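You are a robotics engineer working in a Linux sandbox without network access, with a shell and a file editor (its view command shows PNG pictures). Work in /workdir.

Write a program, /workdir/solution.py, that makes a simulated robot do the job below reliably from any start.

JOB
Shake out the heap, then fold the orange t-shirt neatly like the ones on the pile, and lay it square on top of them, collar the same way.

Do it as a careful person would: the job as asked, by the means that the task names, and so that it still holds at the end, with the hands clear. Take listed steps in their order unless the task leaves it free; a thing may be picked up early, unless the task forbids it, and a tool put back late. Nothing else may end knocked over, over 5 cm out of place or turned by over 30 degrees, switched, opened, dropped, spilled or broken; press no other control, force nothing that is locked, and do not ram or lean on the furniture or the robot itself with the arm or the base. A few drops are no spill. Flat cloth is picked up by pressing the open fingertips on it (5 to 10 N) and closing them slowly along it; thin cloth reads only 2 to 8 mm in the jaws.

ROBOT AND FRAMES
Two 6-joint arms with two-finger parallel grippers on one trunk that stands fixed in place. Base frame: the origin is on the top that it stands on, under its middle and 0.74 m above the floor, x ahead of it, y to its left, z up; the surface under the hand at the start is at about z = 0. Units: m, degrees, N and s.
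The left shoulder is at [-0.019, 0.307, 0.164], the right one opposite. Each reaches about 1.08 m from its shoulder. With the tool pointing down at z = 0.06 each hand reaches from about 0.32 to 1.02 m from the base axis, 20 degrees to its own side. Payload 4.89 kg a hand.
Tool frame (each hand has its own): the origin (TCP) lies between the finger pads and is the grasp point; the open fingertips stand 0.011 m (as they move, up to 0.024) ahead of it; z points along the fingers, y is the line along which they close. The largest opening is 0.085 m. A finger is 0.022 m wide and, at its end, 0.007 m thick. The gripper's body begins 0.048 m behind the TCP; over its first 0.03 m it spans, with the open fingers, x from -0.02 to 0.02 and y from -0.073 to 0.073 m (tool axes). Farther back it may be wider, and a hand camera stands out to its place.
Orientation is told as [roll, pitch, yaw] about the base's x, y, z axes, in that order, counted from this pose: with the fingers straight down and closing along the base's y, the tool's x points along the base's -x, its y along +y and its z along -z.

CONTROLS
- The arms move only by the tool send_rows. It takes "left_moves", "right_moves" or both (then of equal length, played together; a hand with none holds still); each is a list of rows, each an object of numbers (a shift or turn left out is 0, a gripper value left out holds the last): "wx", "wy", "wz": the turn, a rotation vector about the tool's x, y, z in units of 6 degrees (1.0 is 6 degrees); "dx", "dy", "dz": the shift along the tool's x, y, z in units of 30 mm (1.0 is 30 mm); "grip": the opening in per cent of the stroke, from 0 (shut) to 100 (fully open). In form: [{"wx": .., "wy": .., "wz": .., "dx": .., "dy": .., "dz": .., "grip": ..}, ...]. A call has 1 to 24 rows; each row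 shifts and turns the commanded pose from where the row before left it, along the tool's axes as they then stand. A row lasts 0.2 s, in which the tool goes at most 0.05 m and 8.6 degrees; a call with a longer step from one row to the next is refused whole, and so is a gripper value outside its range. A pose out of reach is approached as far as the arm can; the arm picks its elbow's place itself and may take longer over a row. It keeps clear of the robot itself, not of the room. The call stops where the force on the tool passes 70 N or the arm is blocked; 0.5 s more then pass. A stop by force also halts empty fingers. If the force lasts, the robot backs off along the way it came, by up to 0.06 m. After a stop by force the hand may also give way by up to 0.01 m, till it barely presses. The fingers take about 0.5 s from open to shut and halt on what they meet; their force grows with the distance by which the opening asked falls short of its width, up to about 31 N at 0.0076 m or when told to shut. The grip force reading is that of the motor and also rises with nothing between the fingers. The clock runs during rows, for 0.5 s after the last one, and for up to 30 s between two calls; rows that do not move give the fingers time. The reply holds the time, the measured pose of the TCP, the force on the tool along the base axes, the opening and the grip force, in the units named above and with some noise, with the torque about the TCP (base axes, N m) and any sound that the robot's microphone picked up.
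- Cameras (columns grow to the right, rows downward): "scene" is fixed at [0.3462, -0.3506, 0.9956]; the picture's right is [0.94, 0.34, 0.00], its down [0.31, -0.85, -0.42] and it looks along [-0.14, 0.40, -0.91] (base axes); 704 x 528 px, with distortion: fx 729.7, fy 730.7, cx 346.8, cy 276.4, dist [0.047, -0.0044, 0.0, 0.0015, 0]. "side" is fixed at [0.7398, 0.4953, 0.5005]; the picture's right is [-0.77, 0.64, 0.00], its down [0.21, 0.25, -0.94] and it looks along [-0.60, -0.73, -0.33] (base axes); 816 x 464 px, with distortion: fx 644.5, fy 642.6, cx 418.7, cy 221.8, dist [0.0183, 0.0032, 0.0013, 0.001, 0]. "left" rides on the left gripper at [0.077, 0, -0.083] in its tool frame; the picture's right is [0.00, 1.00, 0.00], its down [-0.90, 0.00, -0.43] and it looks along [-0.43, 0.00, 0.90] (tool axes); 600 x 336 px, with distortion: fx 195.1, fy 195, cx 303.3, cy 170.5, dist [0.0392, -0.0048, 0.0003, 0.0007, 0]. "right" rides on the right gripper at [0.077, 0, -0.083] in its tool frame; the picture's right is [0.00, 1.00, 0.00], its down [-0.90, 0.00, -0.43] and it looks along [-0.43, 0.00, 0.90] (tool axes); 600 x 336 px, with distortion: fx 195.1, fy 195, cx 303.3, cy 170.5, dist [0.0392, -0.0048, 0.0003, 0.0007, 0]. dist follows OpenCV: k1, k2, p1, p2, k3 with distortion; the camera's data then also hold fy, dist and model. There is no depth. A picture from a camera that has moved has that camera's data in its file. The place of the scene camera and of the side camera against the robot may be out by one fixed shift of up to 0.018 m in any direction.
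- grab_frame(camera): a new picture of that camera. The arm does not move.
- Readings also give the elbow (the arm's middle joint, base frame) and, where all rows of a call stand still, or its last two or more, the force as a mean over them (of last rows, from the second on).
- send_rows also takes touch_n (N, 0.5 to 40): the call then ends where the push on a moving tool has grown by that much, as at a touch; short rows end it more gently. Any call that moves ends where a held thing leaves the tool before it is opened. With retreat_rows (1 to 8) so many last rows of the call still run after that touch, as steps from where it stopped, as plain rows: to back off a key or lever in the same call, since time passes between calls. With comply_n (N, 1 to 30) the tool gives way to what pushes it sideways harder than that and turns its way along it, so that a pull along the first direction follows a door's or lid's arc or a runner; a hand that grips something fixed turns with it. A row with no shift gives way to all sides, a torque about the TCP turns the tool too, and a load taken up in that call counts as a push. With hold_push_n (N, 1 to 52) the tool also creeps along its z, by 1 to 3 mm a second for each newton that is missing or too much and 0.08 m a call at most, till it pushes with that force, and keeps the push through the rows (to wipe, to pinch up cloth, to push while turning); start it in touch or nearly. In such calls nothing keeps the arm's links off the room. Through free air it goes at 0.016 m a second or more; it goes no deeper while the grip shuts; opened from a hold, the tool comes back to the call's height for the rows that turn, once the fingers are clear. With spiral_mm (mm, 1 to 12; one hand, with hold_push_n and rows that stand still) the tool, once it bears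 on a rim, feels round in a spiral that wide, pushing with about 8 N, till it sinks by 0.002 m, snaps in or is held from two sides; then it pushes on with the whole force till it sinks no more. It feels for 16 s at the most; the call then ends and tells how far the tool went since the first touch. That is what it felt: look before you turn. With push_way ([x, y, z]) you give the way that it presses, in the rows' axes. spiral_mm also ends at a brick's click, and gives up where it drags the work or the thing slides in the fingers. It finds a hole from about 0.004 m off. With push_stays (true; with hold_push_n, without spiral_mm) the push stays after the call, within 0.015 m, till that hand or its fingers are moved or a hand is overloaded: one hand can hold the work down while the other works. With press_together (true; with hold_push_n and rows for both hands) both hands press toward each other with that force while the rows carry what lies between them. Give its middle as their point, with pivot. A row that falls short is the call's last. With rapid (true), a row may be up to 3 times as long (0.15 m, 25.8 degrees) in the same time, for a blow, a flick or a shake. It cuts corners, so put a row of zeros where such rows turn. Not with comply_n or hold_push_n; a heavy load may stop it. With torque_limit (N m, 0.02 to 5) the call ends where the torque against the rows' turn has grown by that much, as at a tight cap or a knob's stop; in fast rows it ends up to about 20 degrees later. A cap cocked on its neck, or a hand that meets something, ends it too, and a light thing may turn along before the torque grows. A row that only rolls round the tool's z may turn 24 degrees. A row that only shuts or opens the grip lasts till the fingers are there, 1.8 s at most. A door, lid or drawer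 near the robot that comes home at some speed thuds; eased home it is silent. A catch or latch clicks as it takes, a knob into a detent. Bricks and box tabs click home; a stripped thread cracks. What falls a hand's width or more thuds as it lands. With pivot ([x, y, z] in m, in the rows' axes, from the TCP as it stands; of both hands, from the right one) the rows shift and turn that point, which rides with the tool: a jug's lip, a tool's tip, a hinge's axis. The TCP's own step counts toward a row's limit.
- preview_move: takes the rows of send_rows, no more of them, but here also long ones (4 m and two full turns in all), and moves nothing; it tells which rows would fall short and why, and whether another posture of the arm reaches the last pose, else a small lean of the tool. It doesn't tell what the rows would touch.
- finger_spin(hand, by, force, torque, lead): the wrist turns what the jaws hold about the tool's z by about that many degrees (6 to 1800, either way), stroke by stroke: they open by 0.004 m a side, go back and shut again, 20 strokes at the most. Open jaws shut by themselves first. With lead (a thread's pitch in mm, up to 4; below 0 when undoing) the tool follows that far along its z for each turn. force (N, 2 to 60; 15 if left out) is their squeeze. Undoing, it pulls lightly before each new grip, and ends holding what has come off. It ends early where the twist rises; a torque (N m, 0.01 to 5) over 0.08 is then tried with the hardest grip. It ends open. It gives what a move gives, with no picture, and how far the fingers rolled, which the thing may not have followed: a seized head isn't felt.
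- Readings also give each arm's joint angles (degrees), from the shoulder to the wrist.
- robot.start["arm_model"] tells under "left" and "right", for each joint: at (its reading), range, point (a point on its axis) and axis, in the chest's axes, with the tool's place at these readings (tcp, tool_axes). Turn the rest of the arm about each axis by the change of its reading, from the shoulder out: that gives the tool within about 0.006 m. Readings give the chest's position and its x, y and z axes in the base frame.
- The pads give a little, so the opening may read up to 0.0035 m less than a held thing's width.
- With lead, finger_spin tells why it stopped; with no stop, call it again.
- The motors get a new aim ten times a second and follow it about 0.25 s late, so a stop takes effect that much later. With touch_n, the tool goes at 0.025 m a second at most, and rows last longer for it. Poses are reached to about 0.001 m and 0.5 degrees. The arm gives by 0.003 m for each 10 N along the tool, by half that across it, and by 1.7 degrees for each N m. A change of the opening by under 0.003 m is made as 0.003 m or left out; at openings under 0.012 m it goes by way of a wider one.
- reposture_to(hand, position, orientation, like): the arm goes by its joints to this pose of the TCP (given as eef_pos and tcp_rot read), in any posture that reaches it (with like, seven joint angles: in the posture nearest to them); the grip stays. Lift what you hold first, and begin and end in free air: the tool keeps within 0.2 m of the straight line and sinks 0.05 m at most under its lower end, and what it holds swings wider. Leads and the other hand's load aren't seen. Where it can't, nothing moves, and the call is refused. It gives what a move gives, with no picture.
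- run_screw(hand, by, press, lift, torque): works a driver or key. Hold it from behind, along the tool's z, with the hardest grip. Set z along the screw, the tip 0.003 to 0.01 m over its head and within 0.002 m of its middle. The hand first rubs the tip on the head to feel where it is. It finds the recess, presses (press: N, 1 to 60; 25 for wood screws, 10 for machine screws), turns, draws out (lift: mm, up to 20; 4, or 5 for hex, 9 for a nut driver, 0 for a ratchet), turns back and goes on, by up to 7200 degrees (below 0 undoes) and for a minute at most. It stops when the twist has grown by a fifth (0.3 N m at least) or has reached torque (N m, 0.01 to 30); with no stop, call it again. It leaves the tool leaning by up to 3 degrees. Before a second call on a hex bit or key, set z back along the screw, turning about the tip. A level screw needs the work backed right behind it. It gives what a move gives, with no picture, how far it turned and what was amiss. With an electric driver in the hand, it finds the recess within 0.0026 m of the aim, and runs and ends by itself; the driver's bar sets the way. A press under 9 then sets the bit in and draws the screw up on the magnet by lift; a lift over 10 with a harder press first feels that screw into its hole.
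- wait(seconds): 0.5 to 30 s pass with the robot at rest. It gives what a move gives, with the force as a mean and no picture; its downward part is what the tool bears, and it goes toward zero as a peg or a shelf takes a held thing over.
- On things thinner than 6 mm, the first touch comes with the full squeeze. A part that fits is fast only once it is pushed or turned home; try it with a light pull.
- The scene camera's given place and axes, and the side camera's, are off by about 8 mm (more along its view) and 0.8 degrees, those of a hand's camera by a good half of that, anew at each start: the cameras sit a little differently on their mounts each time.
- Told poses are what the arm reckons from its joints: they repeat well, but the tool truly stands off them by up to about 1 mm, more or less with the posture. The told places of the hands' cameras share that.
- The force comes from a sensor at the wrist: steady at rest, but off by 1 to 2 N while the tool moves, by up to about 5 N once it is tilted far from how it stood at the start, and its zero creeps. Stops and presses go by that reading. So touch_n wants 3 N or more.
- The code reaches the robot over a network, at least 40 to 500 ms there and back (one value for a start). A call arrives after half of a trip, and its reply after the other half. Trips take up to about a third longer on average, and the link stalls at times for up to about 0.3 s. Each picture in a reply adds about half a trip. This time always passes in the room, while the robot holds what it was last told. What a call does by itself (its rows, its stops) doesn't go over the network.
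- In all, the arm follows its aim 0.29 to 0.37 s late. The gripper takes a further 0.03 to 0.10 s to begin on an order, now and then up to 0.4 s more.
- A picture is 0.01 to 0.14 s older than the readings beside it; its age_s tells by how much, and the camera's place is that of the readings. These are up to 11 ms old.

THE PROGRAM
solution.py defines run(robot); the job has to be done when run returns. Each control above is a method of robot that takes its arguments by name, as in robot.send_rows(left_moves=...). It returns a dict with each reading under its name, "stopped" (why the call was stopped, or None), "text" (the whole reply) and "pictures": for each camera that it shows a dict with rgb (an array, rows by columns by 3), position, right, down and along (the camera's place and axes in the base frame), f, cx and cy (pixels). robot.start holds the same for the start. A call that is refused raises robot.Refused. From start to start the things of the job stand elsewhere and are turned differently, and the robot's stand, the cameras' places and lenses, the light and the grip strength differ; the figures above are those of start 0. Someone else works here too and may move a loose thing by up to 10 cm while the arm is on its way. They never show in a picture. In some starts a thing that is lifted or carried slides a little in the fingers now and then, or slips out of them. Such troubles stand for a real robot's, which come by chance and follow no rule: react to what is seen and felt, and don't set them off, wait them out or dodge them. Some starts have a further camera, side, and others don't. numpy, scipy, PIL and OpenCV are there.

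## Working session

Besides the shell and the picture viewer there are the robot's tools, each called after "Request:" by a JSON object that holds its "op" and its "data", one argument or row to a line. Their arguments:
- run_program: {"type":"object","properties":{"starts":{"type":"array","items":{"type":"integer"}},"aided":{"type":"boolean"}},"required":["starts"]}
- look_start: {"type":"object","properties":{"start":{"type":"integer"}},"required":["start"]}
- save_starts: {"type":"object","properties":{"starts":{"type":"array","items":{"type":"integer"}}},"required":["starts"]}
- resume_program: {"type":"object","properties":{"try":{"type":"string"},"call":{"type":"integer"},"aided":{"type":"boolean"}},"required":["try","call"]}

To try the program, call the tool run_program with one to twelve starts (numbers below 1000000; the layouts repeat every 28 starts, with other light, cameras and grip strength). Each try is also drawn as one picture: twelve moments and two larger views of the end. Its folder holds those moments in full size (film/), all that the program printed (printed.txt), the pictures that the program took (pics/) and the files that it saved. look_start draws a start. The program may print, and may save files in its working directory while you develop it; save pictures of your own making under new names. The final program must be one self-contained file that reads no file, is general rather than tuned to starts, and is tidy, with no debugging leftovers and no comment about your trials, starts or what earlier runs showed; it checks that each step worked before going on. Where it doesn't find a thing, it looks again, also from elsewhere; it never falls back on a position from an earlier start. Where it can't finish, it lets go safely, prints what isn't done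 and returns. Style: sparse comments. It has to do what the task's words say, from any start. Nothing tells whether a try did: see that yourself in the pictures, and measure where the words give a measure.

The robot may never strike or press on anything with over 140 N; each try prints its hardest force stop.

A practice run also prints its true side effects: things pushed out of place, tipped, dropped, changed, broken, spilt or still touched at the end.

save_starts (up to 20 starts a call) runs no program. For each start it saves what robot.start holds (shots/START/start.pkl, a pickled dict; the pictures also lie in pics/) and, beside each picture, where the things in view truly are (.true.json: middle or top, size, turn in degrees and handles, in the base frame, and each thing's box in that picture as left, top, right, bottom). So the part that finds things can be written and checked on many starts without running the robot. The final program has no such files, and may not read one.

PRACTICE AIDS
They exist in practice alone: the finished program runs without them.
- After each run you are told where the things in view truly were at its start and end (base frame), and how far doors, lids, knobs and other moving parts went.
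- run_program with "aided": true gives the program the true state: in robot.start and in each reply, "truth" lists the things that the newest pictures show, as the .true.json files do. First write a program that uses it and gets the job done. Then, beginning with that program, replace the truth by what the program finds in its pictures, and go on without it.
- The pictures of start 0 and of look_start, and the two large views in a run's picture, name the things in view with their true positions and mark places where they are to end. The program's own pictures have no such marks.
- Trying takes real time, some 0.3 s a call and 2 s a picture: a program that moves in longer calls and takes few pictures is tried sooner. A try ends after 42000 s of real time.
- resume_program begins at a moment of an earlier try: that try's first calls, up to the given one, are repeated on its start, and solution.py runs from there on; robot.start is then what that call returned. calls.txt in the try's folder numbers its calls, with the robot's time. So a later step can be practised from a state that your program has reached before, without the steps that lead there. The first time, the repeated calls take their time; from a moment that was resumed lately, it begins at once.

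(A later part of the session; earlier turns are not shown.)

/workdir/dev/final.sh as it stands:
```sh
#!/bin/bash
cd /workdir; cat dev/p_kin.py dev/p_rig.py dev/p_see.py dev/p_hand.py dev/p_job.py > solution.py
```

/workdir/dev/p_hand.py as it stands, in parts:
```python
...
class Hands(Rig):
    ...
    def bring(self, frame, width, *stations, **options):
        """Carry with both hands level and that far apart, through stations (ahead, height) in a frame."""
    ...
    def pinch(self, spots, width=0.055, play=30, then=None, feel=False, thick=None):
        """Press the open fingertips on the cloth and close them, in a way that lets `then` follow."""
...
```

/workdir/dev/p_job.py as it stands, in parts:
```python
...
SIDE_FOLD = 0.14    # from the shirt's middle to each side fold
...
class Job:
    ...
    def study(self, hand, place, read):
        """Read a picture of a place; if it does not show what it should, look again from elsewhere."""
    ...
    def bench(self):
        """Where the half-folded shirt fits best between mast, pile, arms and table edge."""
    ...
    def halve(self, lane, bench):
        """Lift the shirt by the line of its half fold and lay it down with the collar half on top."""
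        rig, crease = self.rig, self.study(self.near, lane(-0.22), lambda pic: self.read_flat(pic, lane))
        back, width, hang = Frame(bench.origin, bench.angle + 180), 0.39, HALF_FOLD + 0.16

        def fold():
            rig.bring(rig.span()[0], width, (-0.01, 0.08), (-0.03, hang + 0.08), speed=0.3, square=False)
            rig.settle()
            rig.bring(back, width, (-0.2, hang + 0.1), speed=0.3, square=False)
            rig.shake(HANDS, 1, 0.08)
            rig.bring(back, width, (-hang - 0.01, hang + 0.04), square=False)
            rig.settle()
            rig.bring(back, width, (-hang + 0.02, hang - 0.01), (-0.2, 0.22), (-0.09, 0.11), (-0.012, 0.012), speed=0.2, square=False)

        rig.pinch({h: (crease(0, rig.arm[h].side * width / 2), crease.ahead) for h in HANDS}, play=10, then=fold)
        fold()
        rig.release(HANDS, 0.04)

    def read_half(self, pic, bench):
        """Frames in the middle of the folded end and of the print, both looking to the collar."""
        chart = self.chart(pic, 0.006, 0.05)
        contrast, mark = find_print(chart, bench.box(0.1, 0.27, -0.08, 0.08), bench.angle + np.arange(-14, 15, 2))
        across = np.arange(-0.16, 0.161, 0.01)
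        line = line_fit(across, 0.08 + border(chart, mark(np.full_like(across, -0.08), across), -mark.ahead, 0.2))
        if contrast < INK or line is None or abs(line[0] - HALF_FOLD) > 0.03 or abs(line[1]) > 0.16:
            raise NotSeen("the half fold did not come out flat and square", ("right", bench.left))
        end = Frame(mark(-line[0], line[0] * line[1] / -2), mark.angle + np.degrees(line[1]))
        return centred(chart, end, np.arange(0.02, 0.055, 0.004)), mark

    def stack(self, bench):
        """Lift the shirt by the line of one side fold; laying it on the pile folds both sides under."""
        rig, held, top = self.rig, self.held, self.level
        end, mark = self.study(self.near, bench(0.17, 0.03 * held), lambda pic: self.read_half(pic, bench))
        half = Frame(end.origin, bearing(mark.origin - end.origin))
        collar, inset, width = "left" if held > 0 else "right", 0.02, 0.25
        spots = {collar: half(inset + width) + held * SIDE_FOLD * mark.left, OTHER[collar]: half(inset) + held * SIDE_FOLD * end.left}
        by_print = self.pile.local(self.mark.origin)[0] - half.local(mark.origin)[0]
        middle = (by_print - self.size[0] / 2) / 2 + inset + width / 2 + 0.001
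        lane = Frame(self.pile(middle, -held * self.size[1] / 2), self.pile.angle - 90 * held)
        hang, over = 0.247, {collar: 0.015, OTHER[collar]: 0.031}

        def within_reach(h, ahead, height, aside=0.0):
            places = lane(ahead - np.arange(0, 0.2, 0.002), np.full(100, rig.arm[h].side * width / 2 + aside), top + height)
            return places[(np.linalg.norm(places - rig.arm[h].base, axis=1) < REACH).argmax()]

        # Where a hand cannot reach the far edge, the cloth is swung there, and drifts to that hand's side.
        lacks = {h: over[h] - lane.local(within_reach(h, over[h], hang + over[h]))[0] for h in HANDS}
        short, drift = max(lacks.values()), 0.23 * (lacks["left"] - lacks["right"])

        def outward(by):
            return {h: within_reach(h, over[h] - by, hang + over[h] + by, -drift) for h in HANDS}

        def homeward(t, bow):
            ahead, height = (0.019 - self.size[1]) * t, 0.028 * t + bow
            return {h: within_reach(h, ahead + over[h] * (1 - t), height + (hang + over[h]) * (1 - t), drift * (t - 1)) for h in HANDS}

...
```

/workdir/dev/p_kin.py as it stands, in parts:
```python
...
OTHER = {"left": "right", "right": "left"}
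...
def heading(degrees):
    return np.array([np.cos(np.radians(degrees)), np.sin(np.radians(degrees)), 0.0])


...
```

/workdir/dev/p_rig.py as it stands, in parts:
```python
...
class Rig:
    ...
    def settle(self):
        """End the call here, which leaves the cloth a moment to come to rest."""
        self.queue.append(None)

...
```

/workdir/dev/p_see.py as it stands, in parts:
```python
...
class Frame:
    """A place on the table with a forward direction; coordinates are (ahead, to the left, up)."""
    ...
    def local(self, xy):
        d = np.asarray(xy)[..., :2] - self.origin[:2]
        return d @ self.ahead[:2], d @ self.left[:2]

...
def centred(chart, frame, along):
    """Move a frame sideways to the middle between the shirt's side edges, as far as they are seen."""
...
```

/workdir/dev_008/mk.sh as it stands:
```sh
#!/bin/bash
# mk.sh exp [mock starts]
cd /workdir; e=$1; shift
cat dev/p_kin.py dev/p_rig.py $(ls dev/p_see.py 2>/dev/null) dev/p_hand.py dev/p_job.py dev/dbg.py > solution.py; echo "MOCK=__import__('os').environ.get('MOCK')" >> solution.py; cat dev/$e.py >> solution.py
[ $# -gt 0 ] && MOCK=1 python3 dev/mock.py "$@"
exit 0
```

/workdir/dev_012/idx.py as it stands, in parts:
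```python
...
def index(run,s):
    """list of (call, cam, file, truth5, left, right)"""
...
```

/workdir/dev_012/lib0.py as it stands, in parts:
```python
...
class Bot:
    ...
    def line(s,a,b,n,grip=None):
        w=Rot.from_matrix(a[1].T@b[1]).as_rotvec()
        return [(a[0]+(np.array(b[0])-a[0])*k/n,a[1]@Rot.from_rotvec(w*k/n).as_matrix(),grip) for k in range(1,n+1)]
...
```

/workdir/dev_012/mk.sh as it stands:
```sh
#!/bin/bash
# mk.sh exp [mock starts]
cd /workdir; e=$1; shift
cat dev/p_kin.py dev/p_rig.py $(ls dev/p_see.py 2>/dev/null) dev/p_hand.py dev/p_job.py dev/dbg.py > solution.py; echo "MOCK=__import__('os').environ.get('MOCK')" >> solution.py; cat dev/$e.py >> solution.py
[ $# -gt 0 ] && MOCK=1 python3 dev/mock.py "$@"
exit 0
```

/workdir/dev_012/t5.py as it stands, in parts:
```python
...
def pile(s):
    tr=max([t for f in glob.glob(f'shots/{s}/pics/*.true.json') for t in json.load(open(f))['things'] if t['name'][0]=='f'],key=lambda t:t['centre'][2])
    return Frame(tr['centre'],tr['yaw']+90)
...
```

```bash
cd /workdir && cat dev/p_see.py
```

```text
# -------------------------------------------------------------------- vision

BODY = 0.233    # half the width of the shirt's body
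CELL = 0.003
GRID = np.stack(np.meshgrid(np.arange(-0.3, 1.1, CELL), np.arange(-0.9, 0.9, CELL), indexing="ij"), -1)


def sample(image, xy):
    """Interpolated values of a map at base-frame places."""
    index = (np.asarray(xy)[..., :2] - GRID[0, 0]) / CELL
    return ndimage.map_coordinates(np.asarray(image, np.float32), np.moveaxis(index, -1, 0), order=1)


def disc(radius):
    n = 2 * int(round(radius / CELL)) + 1
    return cv2.getStructuringElement(cv2.MORPH_ELLIPSE, (n, n))


def morph(mask, operation, radius):
    return cv2.morphologyEx(mask.astype(np.uint8), operation, disc(radius)) > 0


def smooth(image, sigma, weight=None):
    if weight is None:
        return cv2.GaussianBlur(image.astype(np.float32), (0, 0), sigma / CELL)
    return smooth(image * weight, sigma) / (smooth(weight, sigma) + 1e-4)


def patches(mask, least=0.004):
    """Connected parts of a map that cover at least that area, largest first."""
    labels, _ = ndimage.label(mask)
    sizes = np.bincount(labels.ravel())[1:] * CELL ** 2
    return [labels == k + 1 for k in np.argsort(-sizes) if sizes[k] >= least]


def project(pic, points):
    """Pixels of base-frame points, and their depth."""
    d = points - np.asarray(pic["position"])
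    depth = d @ np.asarray(pic["along"])
    x, y = (d @ np.asarray(pic[k]) / np.maximum(depth, 1e-3) for k in ("right", "down"))
    k1, k2, p1, p2, k3 = pic.get("dist", np.zeros(5))
    r2 = np.minimum(x * x + y * y, 4.0)
    gain = 1 + r2 * (k1 + r2 * (k2 + r2 * k3))
    u = (x * gain + 2 * p1 * x * y + p2 * (r2 + 2 * x * x)) * pic["f"] + pic["cx"]
    v = (y * gain + 2 * p2 * x * y + p1 * (r2 + 2 * y * y)) * pic.get("fy", pic["f"]) + pic["cy"]
    bad = (depth < 0.01) | (r2 >= 4)
    return np.where(bad, -9, u).astype(np.float32), np.where(bad, -9, v).astype(np.float32), depth


def shadow(pic, bodies):
    """The pixels that these capsules cover."""
    mask = np.zeros(pic["rgb"].shape[:2], np.uint8)
    for body in bodies:
        points = np.linspace(body[:3], body[3:6], 30)
        for u, v, depth, point in zip(*project(pic, points), points):
            if u != -9:
                slant = np.linalg.norm(point - pic["position"]) / depth
                cv2.circle(mask, (int(u), int(v)), int(min(pic["f"] * (body[6] + 0.006) * slant / depth, 300)), 1, -1)
    return mask > 0


class Chart:
    """A picture laid onto the level plane at height z: what is cloth, and what is seen at all."""

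    def __init__(self, pic, z=0.004):
        rgb = pic["rgb"].astype(np.float32)
        light = rgb.mean(2)
        pale = (np.abs(rgb[..., 0] - rgb[..., 2]) < 0.25 * light) & (light > 60)
        if pale.any():
            pale &= light >= np.median(light[pale])
        rgb *= 180 / (np.median(rgb[pale], 0) if pale.sum() > 500 else 180)
        rgb = np.dstack([rgb, ~shadow(pic, pic.get("bodies", []))]).astype(np.float32)
        u, v, _ = project(pic, np.dstack([GRID, np.full(GRID.shape[:2], z)]))
        red, green, blue, free = np.moveaxis(cv2.remap(rgb, u, v, cv2.INTER_LINEAR), -1, 0)
        self.red, self.blue, self.light = red, blue, (red + green + blue) / 3
        warm = (red - blue) / (red + blue + 40)
        self.cloth = morph((warm > 0.25) & (red > 60), cv2.MORPH_OPEN, 0.003)
        self.cloth = morph(self.cloth, cv2.MORPH_CLOSE, 0.006)
        dark = morph((self.light < 85) & (warm < 0.15), cv2.MORPH_OPEN, 0.006)
        self.seen = (free > 0.99) & ~morph(dark, cv2.MORPH_DILATE, 0.009)
        self.bare = self.seen & ~self.cloth


def table_edge(charts, inside):
    """The table's edge beyond the given places: how well it stands out, its outward direction and its distance."""
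    near = (np.linalg.norm(GRID, axis=2) < 0.85) & (GRID[..., 0] > 0.05)
    views = []
    for chart in charts:
        clear = morph(chart.bare, cv2.MORPH_ERODE, 0.015)[near]
        tones = np.log(chart.light + 10), 1.5 * np.log((chart.red + 10) / (chart.blue + 10))
        views.append((clear, [np.dstack(np.gradient(smooth(tone, 0.005)))[near] * clear[:, None] for tone in tones]))
    places, distances, best = GRID[near], np.arange(300) * CELL, (0.0, None, None)
    for angle in range(-80, 81):
        normal = heading(angle)[:2]
        bins = np.clip((places @ normal / CELL).round().astype(int), 0, None)

        def total(values):
            return ndimage.gaussian_filter1d(np.bincount(bins, values, 300), 1.5)

        steps = [np.hypot(*(total(np.clip(slope @ normal, -0.01, 0.01)) for slope in slopes)) / (total(clear) + 30)
                 for clear, slopes in views]
        score = np.sort(steps, 0)[-2] + 0.2 * np.mean(steps, 0)
        score *= (distances > max((inside @ normal).max(), 0.3)) & (distances < 0.75)
        best = max(best, (score.max(), heading(angle), distances[score.argmax()]), key=lambda b: b[0])
    return best


class Frame:
    """A place on the table with a forward direction; coordinates are (ahead, to the left, up)."""

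    def __init__(self, origin, degrees, side=1):
        self.origin, self.angle = at(origin), degrees
        self.ahead, self.left = heading(degrees), side * heading(degrees + 90)

    def __call__(self, a=0.0, b=0.0, z=0.0):
        return self.origin + np.multiply.outer(a, self.ahead) + np.multiply.outer(b, self.left) + z * UP

    def local(self, xy):
        d = np.asarray(xy)[..., :2] - self.origin[:2]
        return d @ self.ahead[:2], d @ self.left[:2]

    def box(self, a0, a1, b0, b1):
        a, b = self.local(GRID)
        return (a > a0) & (a < a1) & (b > b0) & (b < b1)


def find_print(chart, region, angles):
    """The chest print: how well it stands out, and a frame at its middle that looks along the shirt."""
    cloth = morph(chart.cloth & chart.seen, cv2.MORPH_ERODE, 0.009)
    tint = np.log((chart.blue + 12) / (chart.red + 12))
    ink = np.clip(tint - smooth(tint, 0.035, cloth * 1.0), -0.1, 0.3) * cloth
    window = np.stack(np.mgrid[-36:37, -36:37], -1) * CELL
    found = []
    for angle in angles:
        a, b = Frame((0, 0), angle).local(window)
        band = np.clip((0.015 - np.abs(a)) / CELL, 0, 1)
        rim = ((np.abs(a) < 0.036) & (np.abs(b) < 0.1) & ((np.abs(a) > 0.018) | (np.abs(b) > 0.078))) * 1.0
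        thirds = [band * (np.abs(b - middle) < 0.024) for middle in (-0.048, 0, 0.048)]
        parts = [cv2.filter2D(ink.astype(np.float32), -1, k / k.sum()) for k in thirds + [rim]]
        score = (np.mean(parts[:3], 0) + np.min(parts[:3], 0)) / 2 - parts[3]
        index = np.unravel_index(np.where(region, score, -1).argmax(), score.shape)
        peak = np.maximum(score - 0.8 * score[index], 0) * (np.abs(GRID - GRID[index]).max(2) < 0.03) + 1e-12
        found.append((score[index], np.tensordot(peak, GRID, 2) / peak.sum()))
    scores = np.array([score for score, _ in found])
    weights = np.maximum(scores - scores.max() + 0.015, 0)
    return scores.max(), Frame(found[scores.argmax()][1], np.average(angles, weights=weights))


def fit_folded(cloth, bare, patch):
    """Fit a folded shirt's outline: misfit, a frame in its middle that looks to the collar, length, width."""
    inside = ndimage.distance_transform_edt(~bare) - ndimage.distance_transform_edt(bare)
    near = smooth(inside * CELL, 0.003)
    known = morph(cloth, cv2.MORPH_DILATE, 0.006) | bare
    hidden = morph(~known, cv2.MORPH_DILATE, 0.009)

    def residuals(x):
        a, b = x[3] / 2, x[4] / 2
        half = np.array([(-a, 0), (-a, b), (a - 0.028, b), (a, 0.073), (a - 0.02, 0.03), (a - 0.02, 0)])
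        line = np.vstack([np.linspace(p, q, n, endpoint=False) for p, q, n in zip(half, half[1:], (10, 22, 7, 5, 2))])
        points = Frame(x[:2], x[2] * 300)(*np.vstack([line, line * [1, -1]]).T)
        return np.append(sample(near, points) * (1 - sample(hidden, points)), [x[3] - 0.35, x[4] - 0.28] * np.array(0.3))

    middle, _, angle = cv2.minAreaRect(GRID[patch].astype(np.float32))
    fits = [optimize.least_squares(residuals, [*middle, (angle + turn) / 300, 0.35, 0.28], loss="soft_l1", f_scale=0.004,
                                   x_scale=0.01, max_nfev=25) for turn in (0, 90, 180, 270)]
    fits.sort(key=lambda f: f.cost)
    x = fits[0].x
    return np.abs(fits[0].fun).mean(), Frame(x[:2], (x[2] * 300 + 180) % 360 - 180), x[3], x[4]


def merged(charts):
    """Cloth that no view contradicts, and table that some view shows bare."""
    bare = np.any([chart.bare for chart in charts], 0)
    return np.any([chart.cloth for chart in charts], 0) & ~bare, bare


def extreme(patch, merit):
    """The tip of a patch where a map is highest, and the way it points."""
    tip = GRID[patch & (merit > merit[patch].max() - 0.006)]
    tip = tip[np.linalg.norm(tip - GRID[patch][merit[patch].argmax()], axis=1) < 0.04].mean(0)
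    behind = GRID[patch & (np.linalg.norm(GRID - tip, axis=2) < 0.05)].mean(0)
    return at(tip), unit(at(tip - behind))


def find_hem(cloth, bare):
    """The near corners of the shirt as (left, right), if the whole hem runs straight between them."""
    if not cloth.any():
        return None
    left, right = (extreme(cloth, side * GRID[..., 1] - GRID[..., 0])[0] for side in (1, -1))
    hem, half = Frame((left + right) / 2, bearing(left - right) - 90), np.linalg.norm(left - right) / 2
    if 0.208 < half < 0.26 and abs(hem.angle) < 18 and hem.local(GRID[cloth])[0].min() > -0.045:
        if bare[hem.box(0.015, 0.07, -half, half)].mean() < 0.12:
            return left, right
    return None


def border(chart, starts, way, length):
    """How far from each start the cloth ends on bare table; NaN where that is not seen."""
    steps = np.arange(0, length, 0.001)
    points = starts[:, None] + steps[:, None] * way
    cloth, seen = sample(smooth(chart.cloth, 0.002), points) > 0.5, sample(chart.seen, points) > 0.5
    first = (~cloth).argmax(1)
    good = (first > 0) & seen[np.arange(len(first)), np.minimum(first + 5, len(steps) - 1)]
    return np.where(good, steps[first], np.nan)


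def centred(chart, frame, along):
    """Move a frame sideways to the middle between the shirt's side edges, as far as they are seen."""
    errors = []
    for side in (1, -1):
        excess = 0.15 + border(chart, frame(along, np.full_like(along, 0.15 * side)), side * frame.left, 0.15) - BODY
        excess = excess[np.abs(excess) < 0.04]
        if len(excess) > 3:
            errors.append(side * np.median(excess))
    return Frame(frame(0, np.mean(errors or [0])), frame.angle)


def line_fit(x, y):
    """Offset and slope of the straight line that most points lie on, or None."""
    x, y = x[np.isfinite(y)], y[np.isfinite(y)]
    if len(x) < 6:
        return None
    slope, offset = stats.siegelslopes(y, x)
    return offset, slope
```

```bash
cd /workdir && cp -r dev dev_017 2>/dev/null; python3 - <<'EOF'
import re
p='dev/p_job.py'
s=open(p).read()
old=s[s.index("            rig.bring(back, width, (-hang - 0.01, hang + 0.04), square=False)"):s.index("        rig.pinch({h: (crease(0,")]
new='''            rig.bring(back, width, (-hang - 0.04, hang + 0.04), square=False)
            rig.settle()
            rig.bring(back, width, (-hang - 0.01, hang - 0.01), (-0.22, 0.22), (-0.1, 0.11), (-0.035, 0.025), (-0.012, 0.012),
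                      speed=0.2, square=False)

'''
s=s.replace(old,new)
s=s.replace('''        """Frames in the middle of the folded end and of the print, both looking to the collar."""''','''        """A frame in the middle of the folded end that looks to the print, the way to the print, and the end's slant."""''')
s=s.replace('''        end = Frame(mark(-line[0], line[0] * line[1] / -2), mark.angle + np.degrees(line[1]))
        return centred(chart, end, np.arange(0.02, 0.055, 0.004)), mark
''','''        angle = mark.angle + np.degrees(line[1]) * 2 / 3
        return Frame(mark.origin - line[0] * heading(angle), angle), line[0], line[1] / 3
''')
old=s[s.index("        end, mark = self.study(self.near, bench(0.17"):s.index("        lane = Frame(self.pile(middle")]
new='''        half, to_print, slant = self.study(self.near, bench(0.17, 0.03 * held), lambda pic: self.read_half(pic, bench))
        collar, inset, width = "left" if held > 0 else "right", 0.02 - slant * held * SIDE_FOLD, 0.25
        spots = {collar: half(inset + width, held * SIDE_FOLD), OTHER[collar]: half(inset, held * SIDE_FOLD)}
        by_print = self.pile.local(self.mark.origin)[0] - to_print
        middle = (by_print - self.size[0] / 2) / 2 + inset + width / 2 + 0.001
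'''
s=s.replace(old,new)
s=s.replace("0.23 * (lacks","0.26 * (lacks")
open(p,'w').write(s)
EOF
grep -n "read_half" -A8 dev/d1.py | head -60; cat dev/rp.py; cat dev/jd.py
```

```text
47:    def read_half(s,pic,bench): e=Frame(bench(s.J(.02),s.J(.02)),bench.angle+s.J(4)); return e,Frame(e(.185),e.angle+s.J(3))
48-FAULT=__import__('os').environ.get('FAULT','')
49-def run(robot):
50-    import pickle,traceback,inspect,io
51-    out=_sys.stdout
52-    _sys.stdout=open('log.txt','w') if not MOCK else io.StringIO() if 'quiet' in FAULT else out
53-    L=layout(robot); spy=Spy(robot); P.update(VAR.get(L,{})); print('layout',L,VAR.get(L))
54-    job=(MockJob if MOCK else Job)(spy); job.L=L; job.spy=spy; rig=job.rig; meta=[]; notes=[]
55-    if MOCK:
import sys; sys.path.insert(0,'dev')
from t8 import *
from mock import Mock
# rp.py run starts : replay the vision of unaided tries on their saved pictures
S={}; exec(open(sys.argv[3] if len(sys.argv)>3 else 'solution.py').read(),S)
for s in sys.argv[2].split(','):
    d=f'runs/{sys.argv[1]}_start{s}'; L=int(s)%28; near='left' if L==4 else 'right'
    P={h:[loadpic(f) for f in sorted(glob.glob(d+f'/pics/*_{h}.png'))][1:] for h in HANDS}
    tr=max([t for f in glob.glob(f'shots/{L}/pics/*.true.json') for t in json.load(open(f))['things'] if t['name'][0]=='f'],key=lambda t:t['centre'][2]); F=Frame(tr['centre'],tr['yaw']+90)
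    m=Mock(L,S); m.grab_frame=lambda camera: {'pictures':{camera:P[camera].pop(0)}}
    j=S['Job'](m); j.survey(); j.level=.039; o='%s pile %.3f %.3f %.1f size %.3f %.3f top %.3f bias %s'%(s,*F.local(j.pile.origin),j.pile.angle-F.angle,*j.size,j.top,np.round(j.rig.bias[near],3))
    p0=j.pile; j.track_pile(); P[near]=P[near][-4:]
    beside=-j.table.local(j.pile_corners())[1].max(); lane=Frame(j.table(j.edge,-np.clip(beside-.265,.17,.235)),j.table.angle); bench=j.bench()
    c=j.study(near,lane(-.22),lambda p:j.read_flat(p,lane)); o+=' | flat %.3f %.3f %.1f'%(*lane.local(c.origin),c.angle-lane.angle)
    mk=j.study(near,j.pile.origin,j.read_top); o+=' | track %.3f %.3f %.1f%s'%(*j.mark.local(mk.origin),mk.angle-j.mark.angle,' MOVED' if j.pile is not p0 else '')
    end,mark=j.study(near,bench(.17,.03*j.held),lambda p:j.read_half(p,bench))
    o+=' | end %.3f %.3f %.1f mark %.3f %.3f %.1f'%(*bench.local(end.origin),end.angle-bench.angle,*end.local(mark.origin),mark.angle-end.angle)
    mk=j.study(near,j.pile.origin,lambda p:j.read_top(p,.025)); o+=' | final %.3f %.3f %.1f'%(*j.mark.local(mk.origin),mk.angle-j.mark.angle)
    print(o,flush=True)
import sys
from t8 import *
# jd.py run starts : final top view of unaided tries in the pile's true frame (camera error taken out by the picture of the bare pile)
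run=sys.argv[1]; ims=[]
for s in sys.argv[2].split(','):
    d=f'runs/{run}_start{s}'; L=int(s)%28; cam='left' if L==4 else 'right'
    tr=max([t for f in glob.glob(f'shots/{L}/pics/*.true.json') for t in json.load(open(f))['things'] if t['name'][0]=='f'],key=lambda t:t['centre'][2])
    F=Frame(tr['centre'],tr['yaw']+90); ps=[loadpic(f) for f in sorted(glob.glob(d+f'/pics/*_{cam}.png'))]
    last=ps[-1]; same=[p for p in ps[:-1] if np.linalg.norm(p['position']-last['position'])<.03]; bare=same[0]
    c=Chart(bare,.03); pa=[p for p in patches(c.cloth,.05) if sample(p,F.origin[None])[0]>.5][0]; _,f0,l0,w0=fit_folded(c.cloth,c.bare,pa); _,m0=find_print(Chart(bare,.039),F.box(-.1,.1,-.1,.1),F.angle+np.arange(-8,9,2))
    shift=f0.origin-F(-.0035); G_=Frame(F.origin+shift,F.angle)
    c1=Chart(last,.052); _,m1=find_print(Chart(last,.06),F.box(-.1,.1,-.1,.1),F.angle+np.arange(-14,15,2))
    pa=[p for p in patches(c1.cloth,.05) if sample(p,F.origin[None])[0]>.5][0]; a,b=G_.local(GRID[pa])
    print(s,'bare pile %.3f x %.3f'%(l0,w0),'| outline a %.3f..%.3f b %.3f..%.3f'%(a.min(),a.max(),b.min(),b.max()),'| print shift %.3f %.3f turn %.1f'%(*m0.local(m1.origin),m1.angle-m0.angle))
    r=.001; n=240; a,b=np.meshgrid(np.arange(n,-n,-1)*r,np.arange(n,-n,-1)*r,indexing='ij')
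    u,v=project(last,G_(a,b,.052)); im=cv2.remap(last['rgb'],u.astype('f4'),v.astype('f4'),cv2.INTER_CUBIC)
    g=im.astype(float); k=g[140:340,160:320].mean((0,1)); im=np.clip((g-k)*1.7+k*1.05,0,255).astype(np.uint8)
    for g,col in((0,(0,255,0)),(25,(0,0,255)),(-25,(0,0,255))): cv2.rectangle(im,(n-143-g,n-186-g),(n+143+g,n+186+g),col,1)
    cv2.putText(im,s,(5,20),0,.7,(255,0,0),2); ims.append(im)
save('v/fin.jpg',tile(ims,4))
```

```bash
cd /workdir && cat dev/p_hand.py; wc solution.py
```

```text
# ------------------------------------------------------------- cloth handling

def fingertips(width):
    """How far the fingertips stand ahead of the TCP at this opening."""
    return np.sqrt(0.0575 ** 2 - (width / 2 - 0.005) ** 2) - 0.0335


class Hands(Rig):
    def __init__(self, robot):
        super().__init__(robot)
        self.bias = {h: np.zeros(3) for h in HANDS}

    def fingers(self, hands, width, rows=3):
        self.grip.update({h: width / 0.00085 for h in hands})
        self.pause(rows, hands)

    def unbiased(self, hand, pic):
        return dict(pic, position=pic["position"] + self.pose[hand][1] @ self.bias[hand])

    def photo(self, hand):
        return self.unbiased(hand, self.look(hand))

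    @staticmethod
    def view_pose(target, yaw, back, height=0.5):
        axes = spin(heading(yaw - 90), np.degrees(np.arctan2(back, height)) - 15) @ down(yaw)
        return at(target, height) - back * heading(yaw) - axes @ [0.077, 0, -0.083], axes

    def view(self, hand, target, yaws=(), avoid=None):
        """Take a picture from above a place."""
        self.grip[hand] = 100.0
        things = np.vstack([MAST, swollen(self.body(OTHER[hand]), APART), capsules() if avoid is None else avoid])
        straight = bearing(at(target) - self.arm[hand].base)
        options = []
        for k, yaw in enumerate([*yaws, *straight + np.array([0, -30, 30, -60, 60, -90, 90])]):
            for back in (0.0, 0.08, 0.16, 0.24):
                pose = self.view_pose(target, yaw, back)
                cost = 0.3 * k + 20 * (k >= len(yaws)) + (back / 0.07) ** 2
                options.append((self.strain(hand, pose, things)[0] + cost, pose))
        self.travel({hand: min(options, key=lambda o: o[0])[1]}, avoid)
        return self.photo(hand)

    def park(self, hand):
        p = np.array([0.42, 0.5 * self.arm[hand].side, 0.38])
        if np.linalg.norm(self.pose[hand][0] - p) > 0.02:
            self.travel({hand: (p, down(bearing(p - self.arm[hand].base)))})

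    def touch(self, hand, place, high, low, force, width=0.085):
        """Lower the fingertips on a place till they press that hard, and lift them; gives the height they got to."""
        axes, ahead = down(bearing(place - self.arm[hand].base)), fingertips(width)
        self.grip[hand] = min(width / 0.00085, 100.0)
        self.travel({hand: (at(place, high + ahead + 0.05), axes)})
        self.glide({hand: (at(place, high + ahead), axes)})
        self.send()
        self.glide({hand: (at(place, low + ahead), axes)}, speed=0.03)
        self.play(touch_n=force)
        height = self.pose[hand][0][2] - ahead
        self.pause(2, (hand,))
        self.lift((hand,), 0.1)
        return height

    def carry(self, *legs, speed=0.24, square=True):
        """Lead held cloth through places; the jaws turn into line with it, or else keep their angle to it."""
        hands = list(legs[0])
        places = [{h: self.tip(h) for h in hands}]
        for leg in legs:
            here = places[-1]
            count = 1 + int(max(np.linalg.norm(leg[h] - here[h]) for h in hands) / 0.13)
            places += [{h: here[h] + (leg[h] - here[h]) * k / count for h in hands} for k in range(1, count + 1)]
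        paths = {}
        for h in hands:
            yaw, paths[h] = bearing(-self.upright[h][:, 0]), []
            for last, place in zip(places, places[1:]):
                out = bearing(place[h] - self.arm[h].base)
                line, before = (bearing(p[OTHER[h]] - p[h]) if len(hands) == 2 else out for p in (place, last))
                yaw = wrapped(yaw, out)
                yaw += np.clip(wrapped(line, out) - yaw, -30, 30) if square else wrapped(line - before)
                paths[h].append((place[h], down(yaw)))
        self.steer(paths, speed)

    def span(self):
        """The frame midway between both hands that has the left one on its left, and their distance."""
        left, right = self.tip("left"), self.tip("right")
        return Frame((left + right) / 2, bearing(left - right) - 90), np.linalg.norm(left - right)

    def bring(self, frame, width, *stations, **options):
        """Carry with both hands level and that far apart, through stations (ahead, height) in a frame."""
        here, apart = self.span()
        height, turn = self.tip("left")[2], frame.angle - here.angle
        count = 1 + int(abs(wrapped(turn)) / 20)
        legs = []
        for t in np.arange(1, count) / count:
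            between = Frame(here.origin + t * (frame(stations[0][0]) - here.origin), here.angle + t * wrapped(turn))
            half = (apart + t * (width - apart)) / 2
            legs.append({h: between(0, half * self.arm[h].side, height + t * (stations[0][1] - height)) for h in HANDS})
        legs += [{h: frame(a, width / 2 * self.arm[h].side, z) for h in HANDS} for a, z in stations]
        self.carry(*legs, **options)

    def lift(self, hands, by, speed=0.24):
        self.glide({h: (self.pose[h][0] + by * UP, self.pose[h][1]) for h in hands}, speed=speed)

    def shake(self, hands, times=2, depth=0.13):
        for by in (-depth, depth) * times:
            self.lift(hands, by, 0.72)
            self.pause(1, hands)

    def stretch(self):
        """Move both hands apart till the cloth between them is taut; gives their distance."""
        frame, width = self.span()
        slack = None
        while True:
            self.pause(3)
            self.send()
            pull = (self.force("right") - self.force("left")) @ frame.left / 2
            slack = min(pull, 1.1) if slack is None else slack
            if pull > slack + 1.7 or width > 0.76:
                return width
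            step = 0.04 if pull < slack + 0.9 else 0.025
            width += step
            self.glide({h: (p + step / 2 * self.arm[h].side * frame.left, axes) for h, (p, axes) in self.pose.items()})

    def grasps(self, spots, height, play):
        """Poses to pinch at the spots {hand: (place, closing direction)}, the best first."""
        options = {h: [] for h in spots}
        for h, (place, jaw) in spots.items():
            for flip, yaw, tilt in itertools.product((90, -90), (0, -play / 2, play / 2, -play, play), (0, -12, 12, -24, 24, -36, 36)):
                upright = down(bearing(jaw) + flip + yaw)
                axes = spin(upright[:, 1], tilt) @ upright
                pose = place + height * -axes[:, 2], axes
                cost, q = self.strain(h, pose, MAST)
                if q is not None:
                    if len(spots) == 2:
                        cost += 3 * (upright[:, 0] @ (spots[OTHER[h]][0] - place) > 0)
                    options[h].append((cost + (2 * yaw / play) ** 2 + (tilt / 18) ** 2 + (q[5] / 150) ** 2, pose, upright))
            options[h] = sorted(options[h], key=lambda o: o[0])[:25]
        for choice in sorted(itertools.product(*options.values()), key=lambda c: sum(o[0] for o in c)):
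            poses = {h: o[1] for h, o in zip(spots, choice)}
            if self.joints(poses) and self.joints({h: (p + 0.07 * UP, axes) for h, (p, axes) in poses.items()}):
                yield poses, {h: o[2] for h, o in zip(spots, choice)}

    def pinch(self, spots, width=0.055, play=30, then=None, feel=False, thick=None):
        """Press the open fingertips on the cloth and close them, in a way that lets `then` follow."""
        hands = tuple(spots)
        self.grip.update({h: width / 0.00085 for h in hands})
        tried = []
        for poses, upright in self.grasps(spots, fingertips(width) + 0.005, play):
            def rehearsal():
                self.grip.update({h: 0.0 for h in hands})
                self.pose, self.q, self.upright = {**self.pose, **poses}, self.joints(poses), {**self.upright, **upright}
                then()

            if sum(all(turn_between(upright[h], old[h]) < 90 for h in hands) for old in tried) < 2:
                tried.append(upright)
                if then is None or self.possible(rehearsal):
                    with contextlib.suppress(Failed):
                        self.travel({h: (p + 0.06 * UP, axes) for h, (p, axes) in poses.items()})
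                        break
        else:
            raise OutOfReach("the cloth lies out of reach")
        self.upright = {**self.upright, **upright}
        if feel:
            self.send()
            self.glide(poses, speed=0.1)
            self.play(touch_n=4)
        else:
            self.glide(poses, speed=0.2)
            self.send()
        self.pause(2, hands)
        for _ in range(3):
            start = {h: min(self.opening(h), width) for h in hands}
            for share in (0.8, 0.6, 0.4, 0.2, 0):
                self.grip.update({h: start[h] / 0.00085 * share for h in hands})
                self.pause(1, hands)
            if not self.play(hold_push_n=7):
                break
        if not all(self.holds(h) for h in hands) or thick and self.opening(thick) < 0.005:
            self.release(hands, width)
            raise Missed("the fingers did not catch the cloth")

    def release(self, hands, width=0.05, rise=0.1):
        if self.queue:
            self.send()
        self.fingers(hands, width)
        self.send()
        self.carry({h: self.tip(h) + rise * UP for h in hands}, square=False)

    def free(self, hand):
        """Let go with this hand, and bring it up if it is low."""
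        if self.grip[hand] == 0:
            self.fingers((hand,), 0.06)
            self.send()
        if self.tip(hand)[2] < 0.1:
            self.lift((hand,), 0.13 - self.tip(hand)[2])
 1351  7788 63993 solution.py
```

```bash
cd /workdir && sed -i 's/    def read_half(s,pic,bench): e=Frame(bench(s.J(.02),s.J(.02)),bench.angle+s.J(4)); return e,Frame(e(.185),e.angle+s.J(3))/    def read_half(s,pic,bench): e=Frame(bench(s.J(.02),s.J(.02)),bench.angle+s.J(4)); return e,.185,s.J(.02)/' dev/d1.py && python3 - <<'EOF'
p='/workdir/dev/rp.py'
s=open(p).read()
s=s.replace("end,mark=j.study(","end,tp,sl=j.study(")
s=s.replace("o+=' | end %.3f %.3f %.1f mark %.3f %.3f %.1f'%(*bench.local(end.origin),end.angle-bench.angle,*end.local(mark.origin),mark.angle-end.angle)","o+=' | end %.3f %.3f %.1f toprint %.3f slant %.1f'%(*bench.local(end.origin),end.angle-bench.angle,tp,np.degrees(3*sl))")
open(p,'w').write(s)
EOF
dev/final.sh; time python3 dev/rp.py 017 2016,2017,2018,2019,2020,2021,2022,2023,2024,2025,2026,2027 2>&1 | cut -d'|' -f1,4,5 | cut -c1-5,70-; nproc
```

```text
2016 .     0.001] | end -0.009 -0.009 1.0 toprint 0.193 slant -0.8 | final 0.012 0.002 1.1
2017 0.005 -0.001] | end -0.002 -0.002 0.1 toprint 0.190 slant -1.7 | final 0.008 -0.004 2.6
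2018 0.002  0.001] | end -0.018 -0.012 -0.7 toprint 0.198 slant -1.0 | final 0.008 0.003 -0.7
2019 0.006  0.   ] | end -0.005 -0.005 0.4 toprint 0.183 slant -2.6 | final 0.008 0.005 3.0
2020 0.002  0.   ] | end -0.009 -0.010 0.3 toprint 0.195 slant 1.4 | final -0.001 -0.002 -5.6
2021 .001  0.001] | end -0.010 -0.005 1.4 toprint 0.198 slant -1.1 | final 0.012 -0.003 0.9
2022 -0.002  0.001] | end -0.008 0.003 -0.5 toprint 0.194 slant -4.0 | final 0.008 0.003 1.7
2023 004 0.001] | end -0.009 -0.001 1.8 toprint 0.196 slant -0.6 | final 0.010 0.000 1.6
2024 0.004 -0.   ] | end -0.010 0.013 -0.5 toprint 0.193 slant -3.8 | final -0.007 0.005 -2.7
2025 0.005 -0.002] | end -0.014 -0.008 0.2 toprint 0.191 slant 0.0 | final 0.004 0.006 0.5
2026 .009 -0.002] | end -0.009 -0.011 -0.1 toprint 0.198 slant 0.7 | final 0.014 -0.000 2.9
2027 0.003  0.   ] | end -0.009 -0.011 -0.5 toprint 0.192 slant -0.8 | final 0.007 0.003 0.5
2
real	2m22.627s
user	4m16.755s
sys	0m3.833s
```

```bash
cd /workdir && dev/mk.sh d1 >/dev/null; (for k in 1 2; do FAULT=quiet MOCK=$k timeout 560 python3 dev/mock.py $(seq 0 27) > /tmp/mock$k.txt 2>&1 & done; wait); cat /tmp/mock1.txt | cut -c1-150; cat /tmp/mock2.txt | cut -c1-150; dev/final.sh
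```

```text
0 t=186 ok
1 t=186 ok
2 t=187 ok
3 t=186 ok
4 t=182 ok
5 t=186 ok
6 t=186 ok
7 t=187 ok
8 t=185 ok
9 t=186 ok
10 t=186 ok
11 t=186 ok
12 t=186 ok
13 t=186 ok
14 t=186 ok
15 t=186 ok
16 t=186 ok
17 t=186 ok
18 t=186 ok
19 t=186 ok
20 t=186 ok
21 t=186 ok
22 t=186 ok
23 t=186 ok
24 t=186 ok
25 t=186 ok
26 t=187 ok
27 t=186 ok
0 t=186 ok
1 t=186 ok
2 t=186 ok
3 t=186 ok
4 t=181 ok
5 t=186 ok
6 t=186 ok
7 t=187 ok
8 t=185 ok
9 t=186 ok
10 t=186 ok
11 t=186 ok
12 t=186 ok
13 t=186 ok
14 t=186 ok
15 t=186 ok
16 t=186 ok
17 t=186 ok
18 t=186 ok
19 t=185 ok
20 t=186 ok
21 t=185 ok
22 t=186 ok
23 t=186 ok
24 t=186 ok
25 t=186 ok
26 t=186 ok
27 t=186 ok
```

```bash
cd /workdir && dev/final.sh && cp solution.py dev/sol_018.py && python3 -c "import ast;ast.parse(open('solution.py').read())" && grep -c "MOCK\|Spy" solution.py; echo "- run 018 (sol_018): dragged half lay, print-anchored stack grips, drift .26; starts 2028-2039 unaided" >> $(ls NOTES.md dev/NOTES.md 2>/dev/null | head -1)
```

```text
0
```

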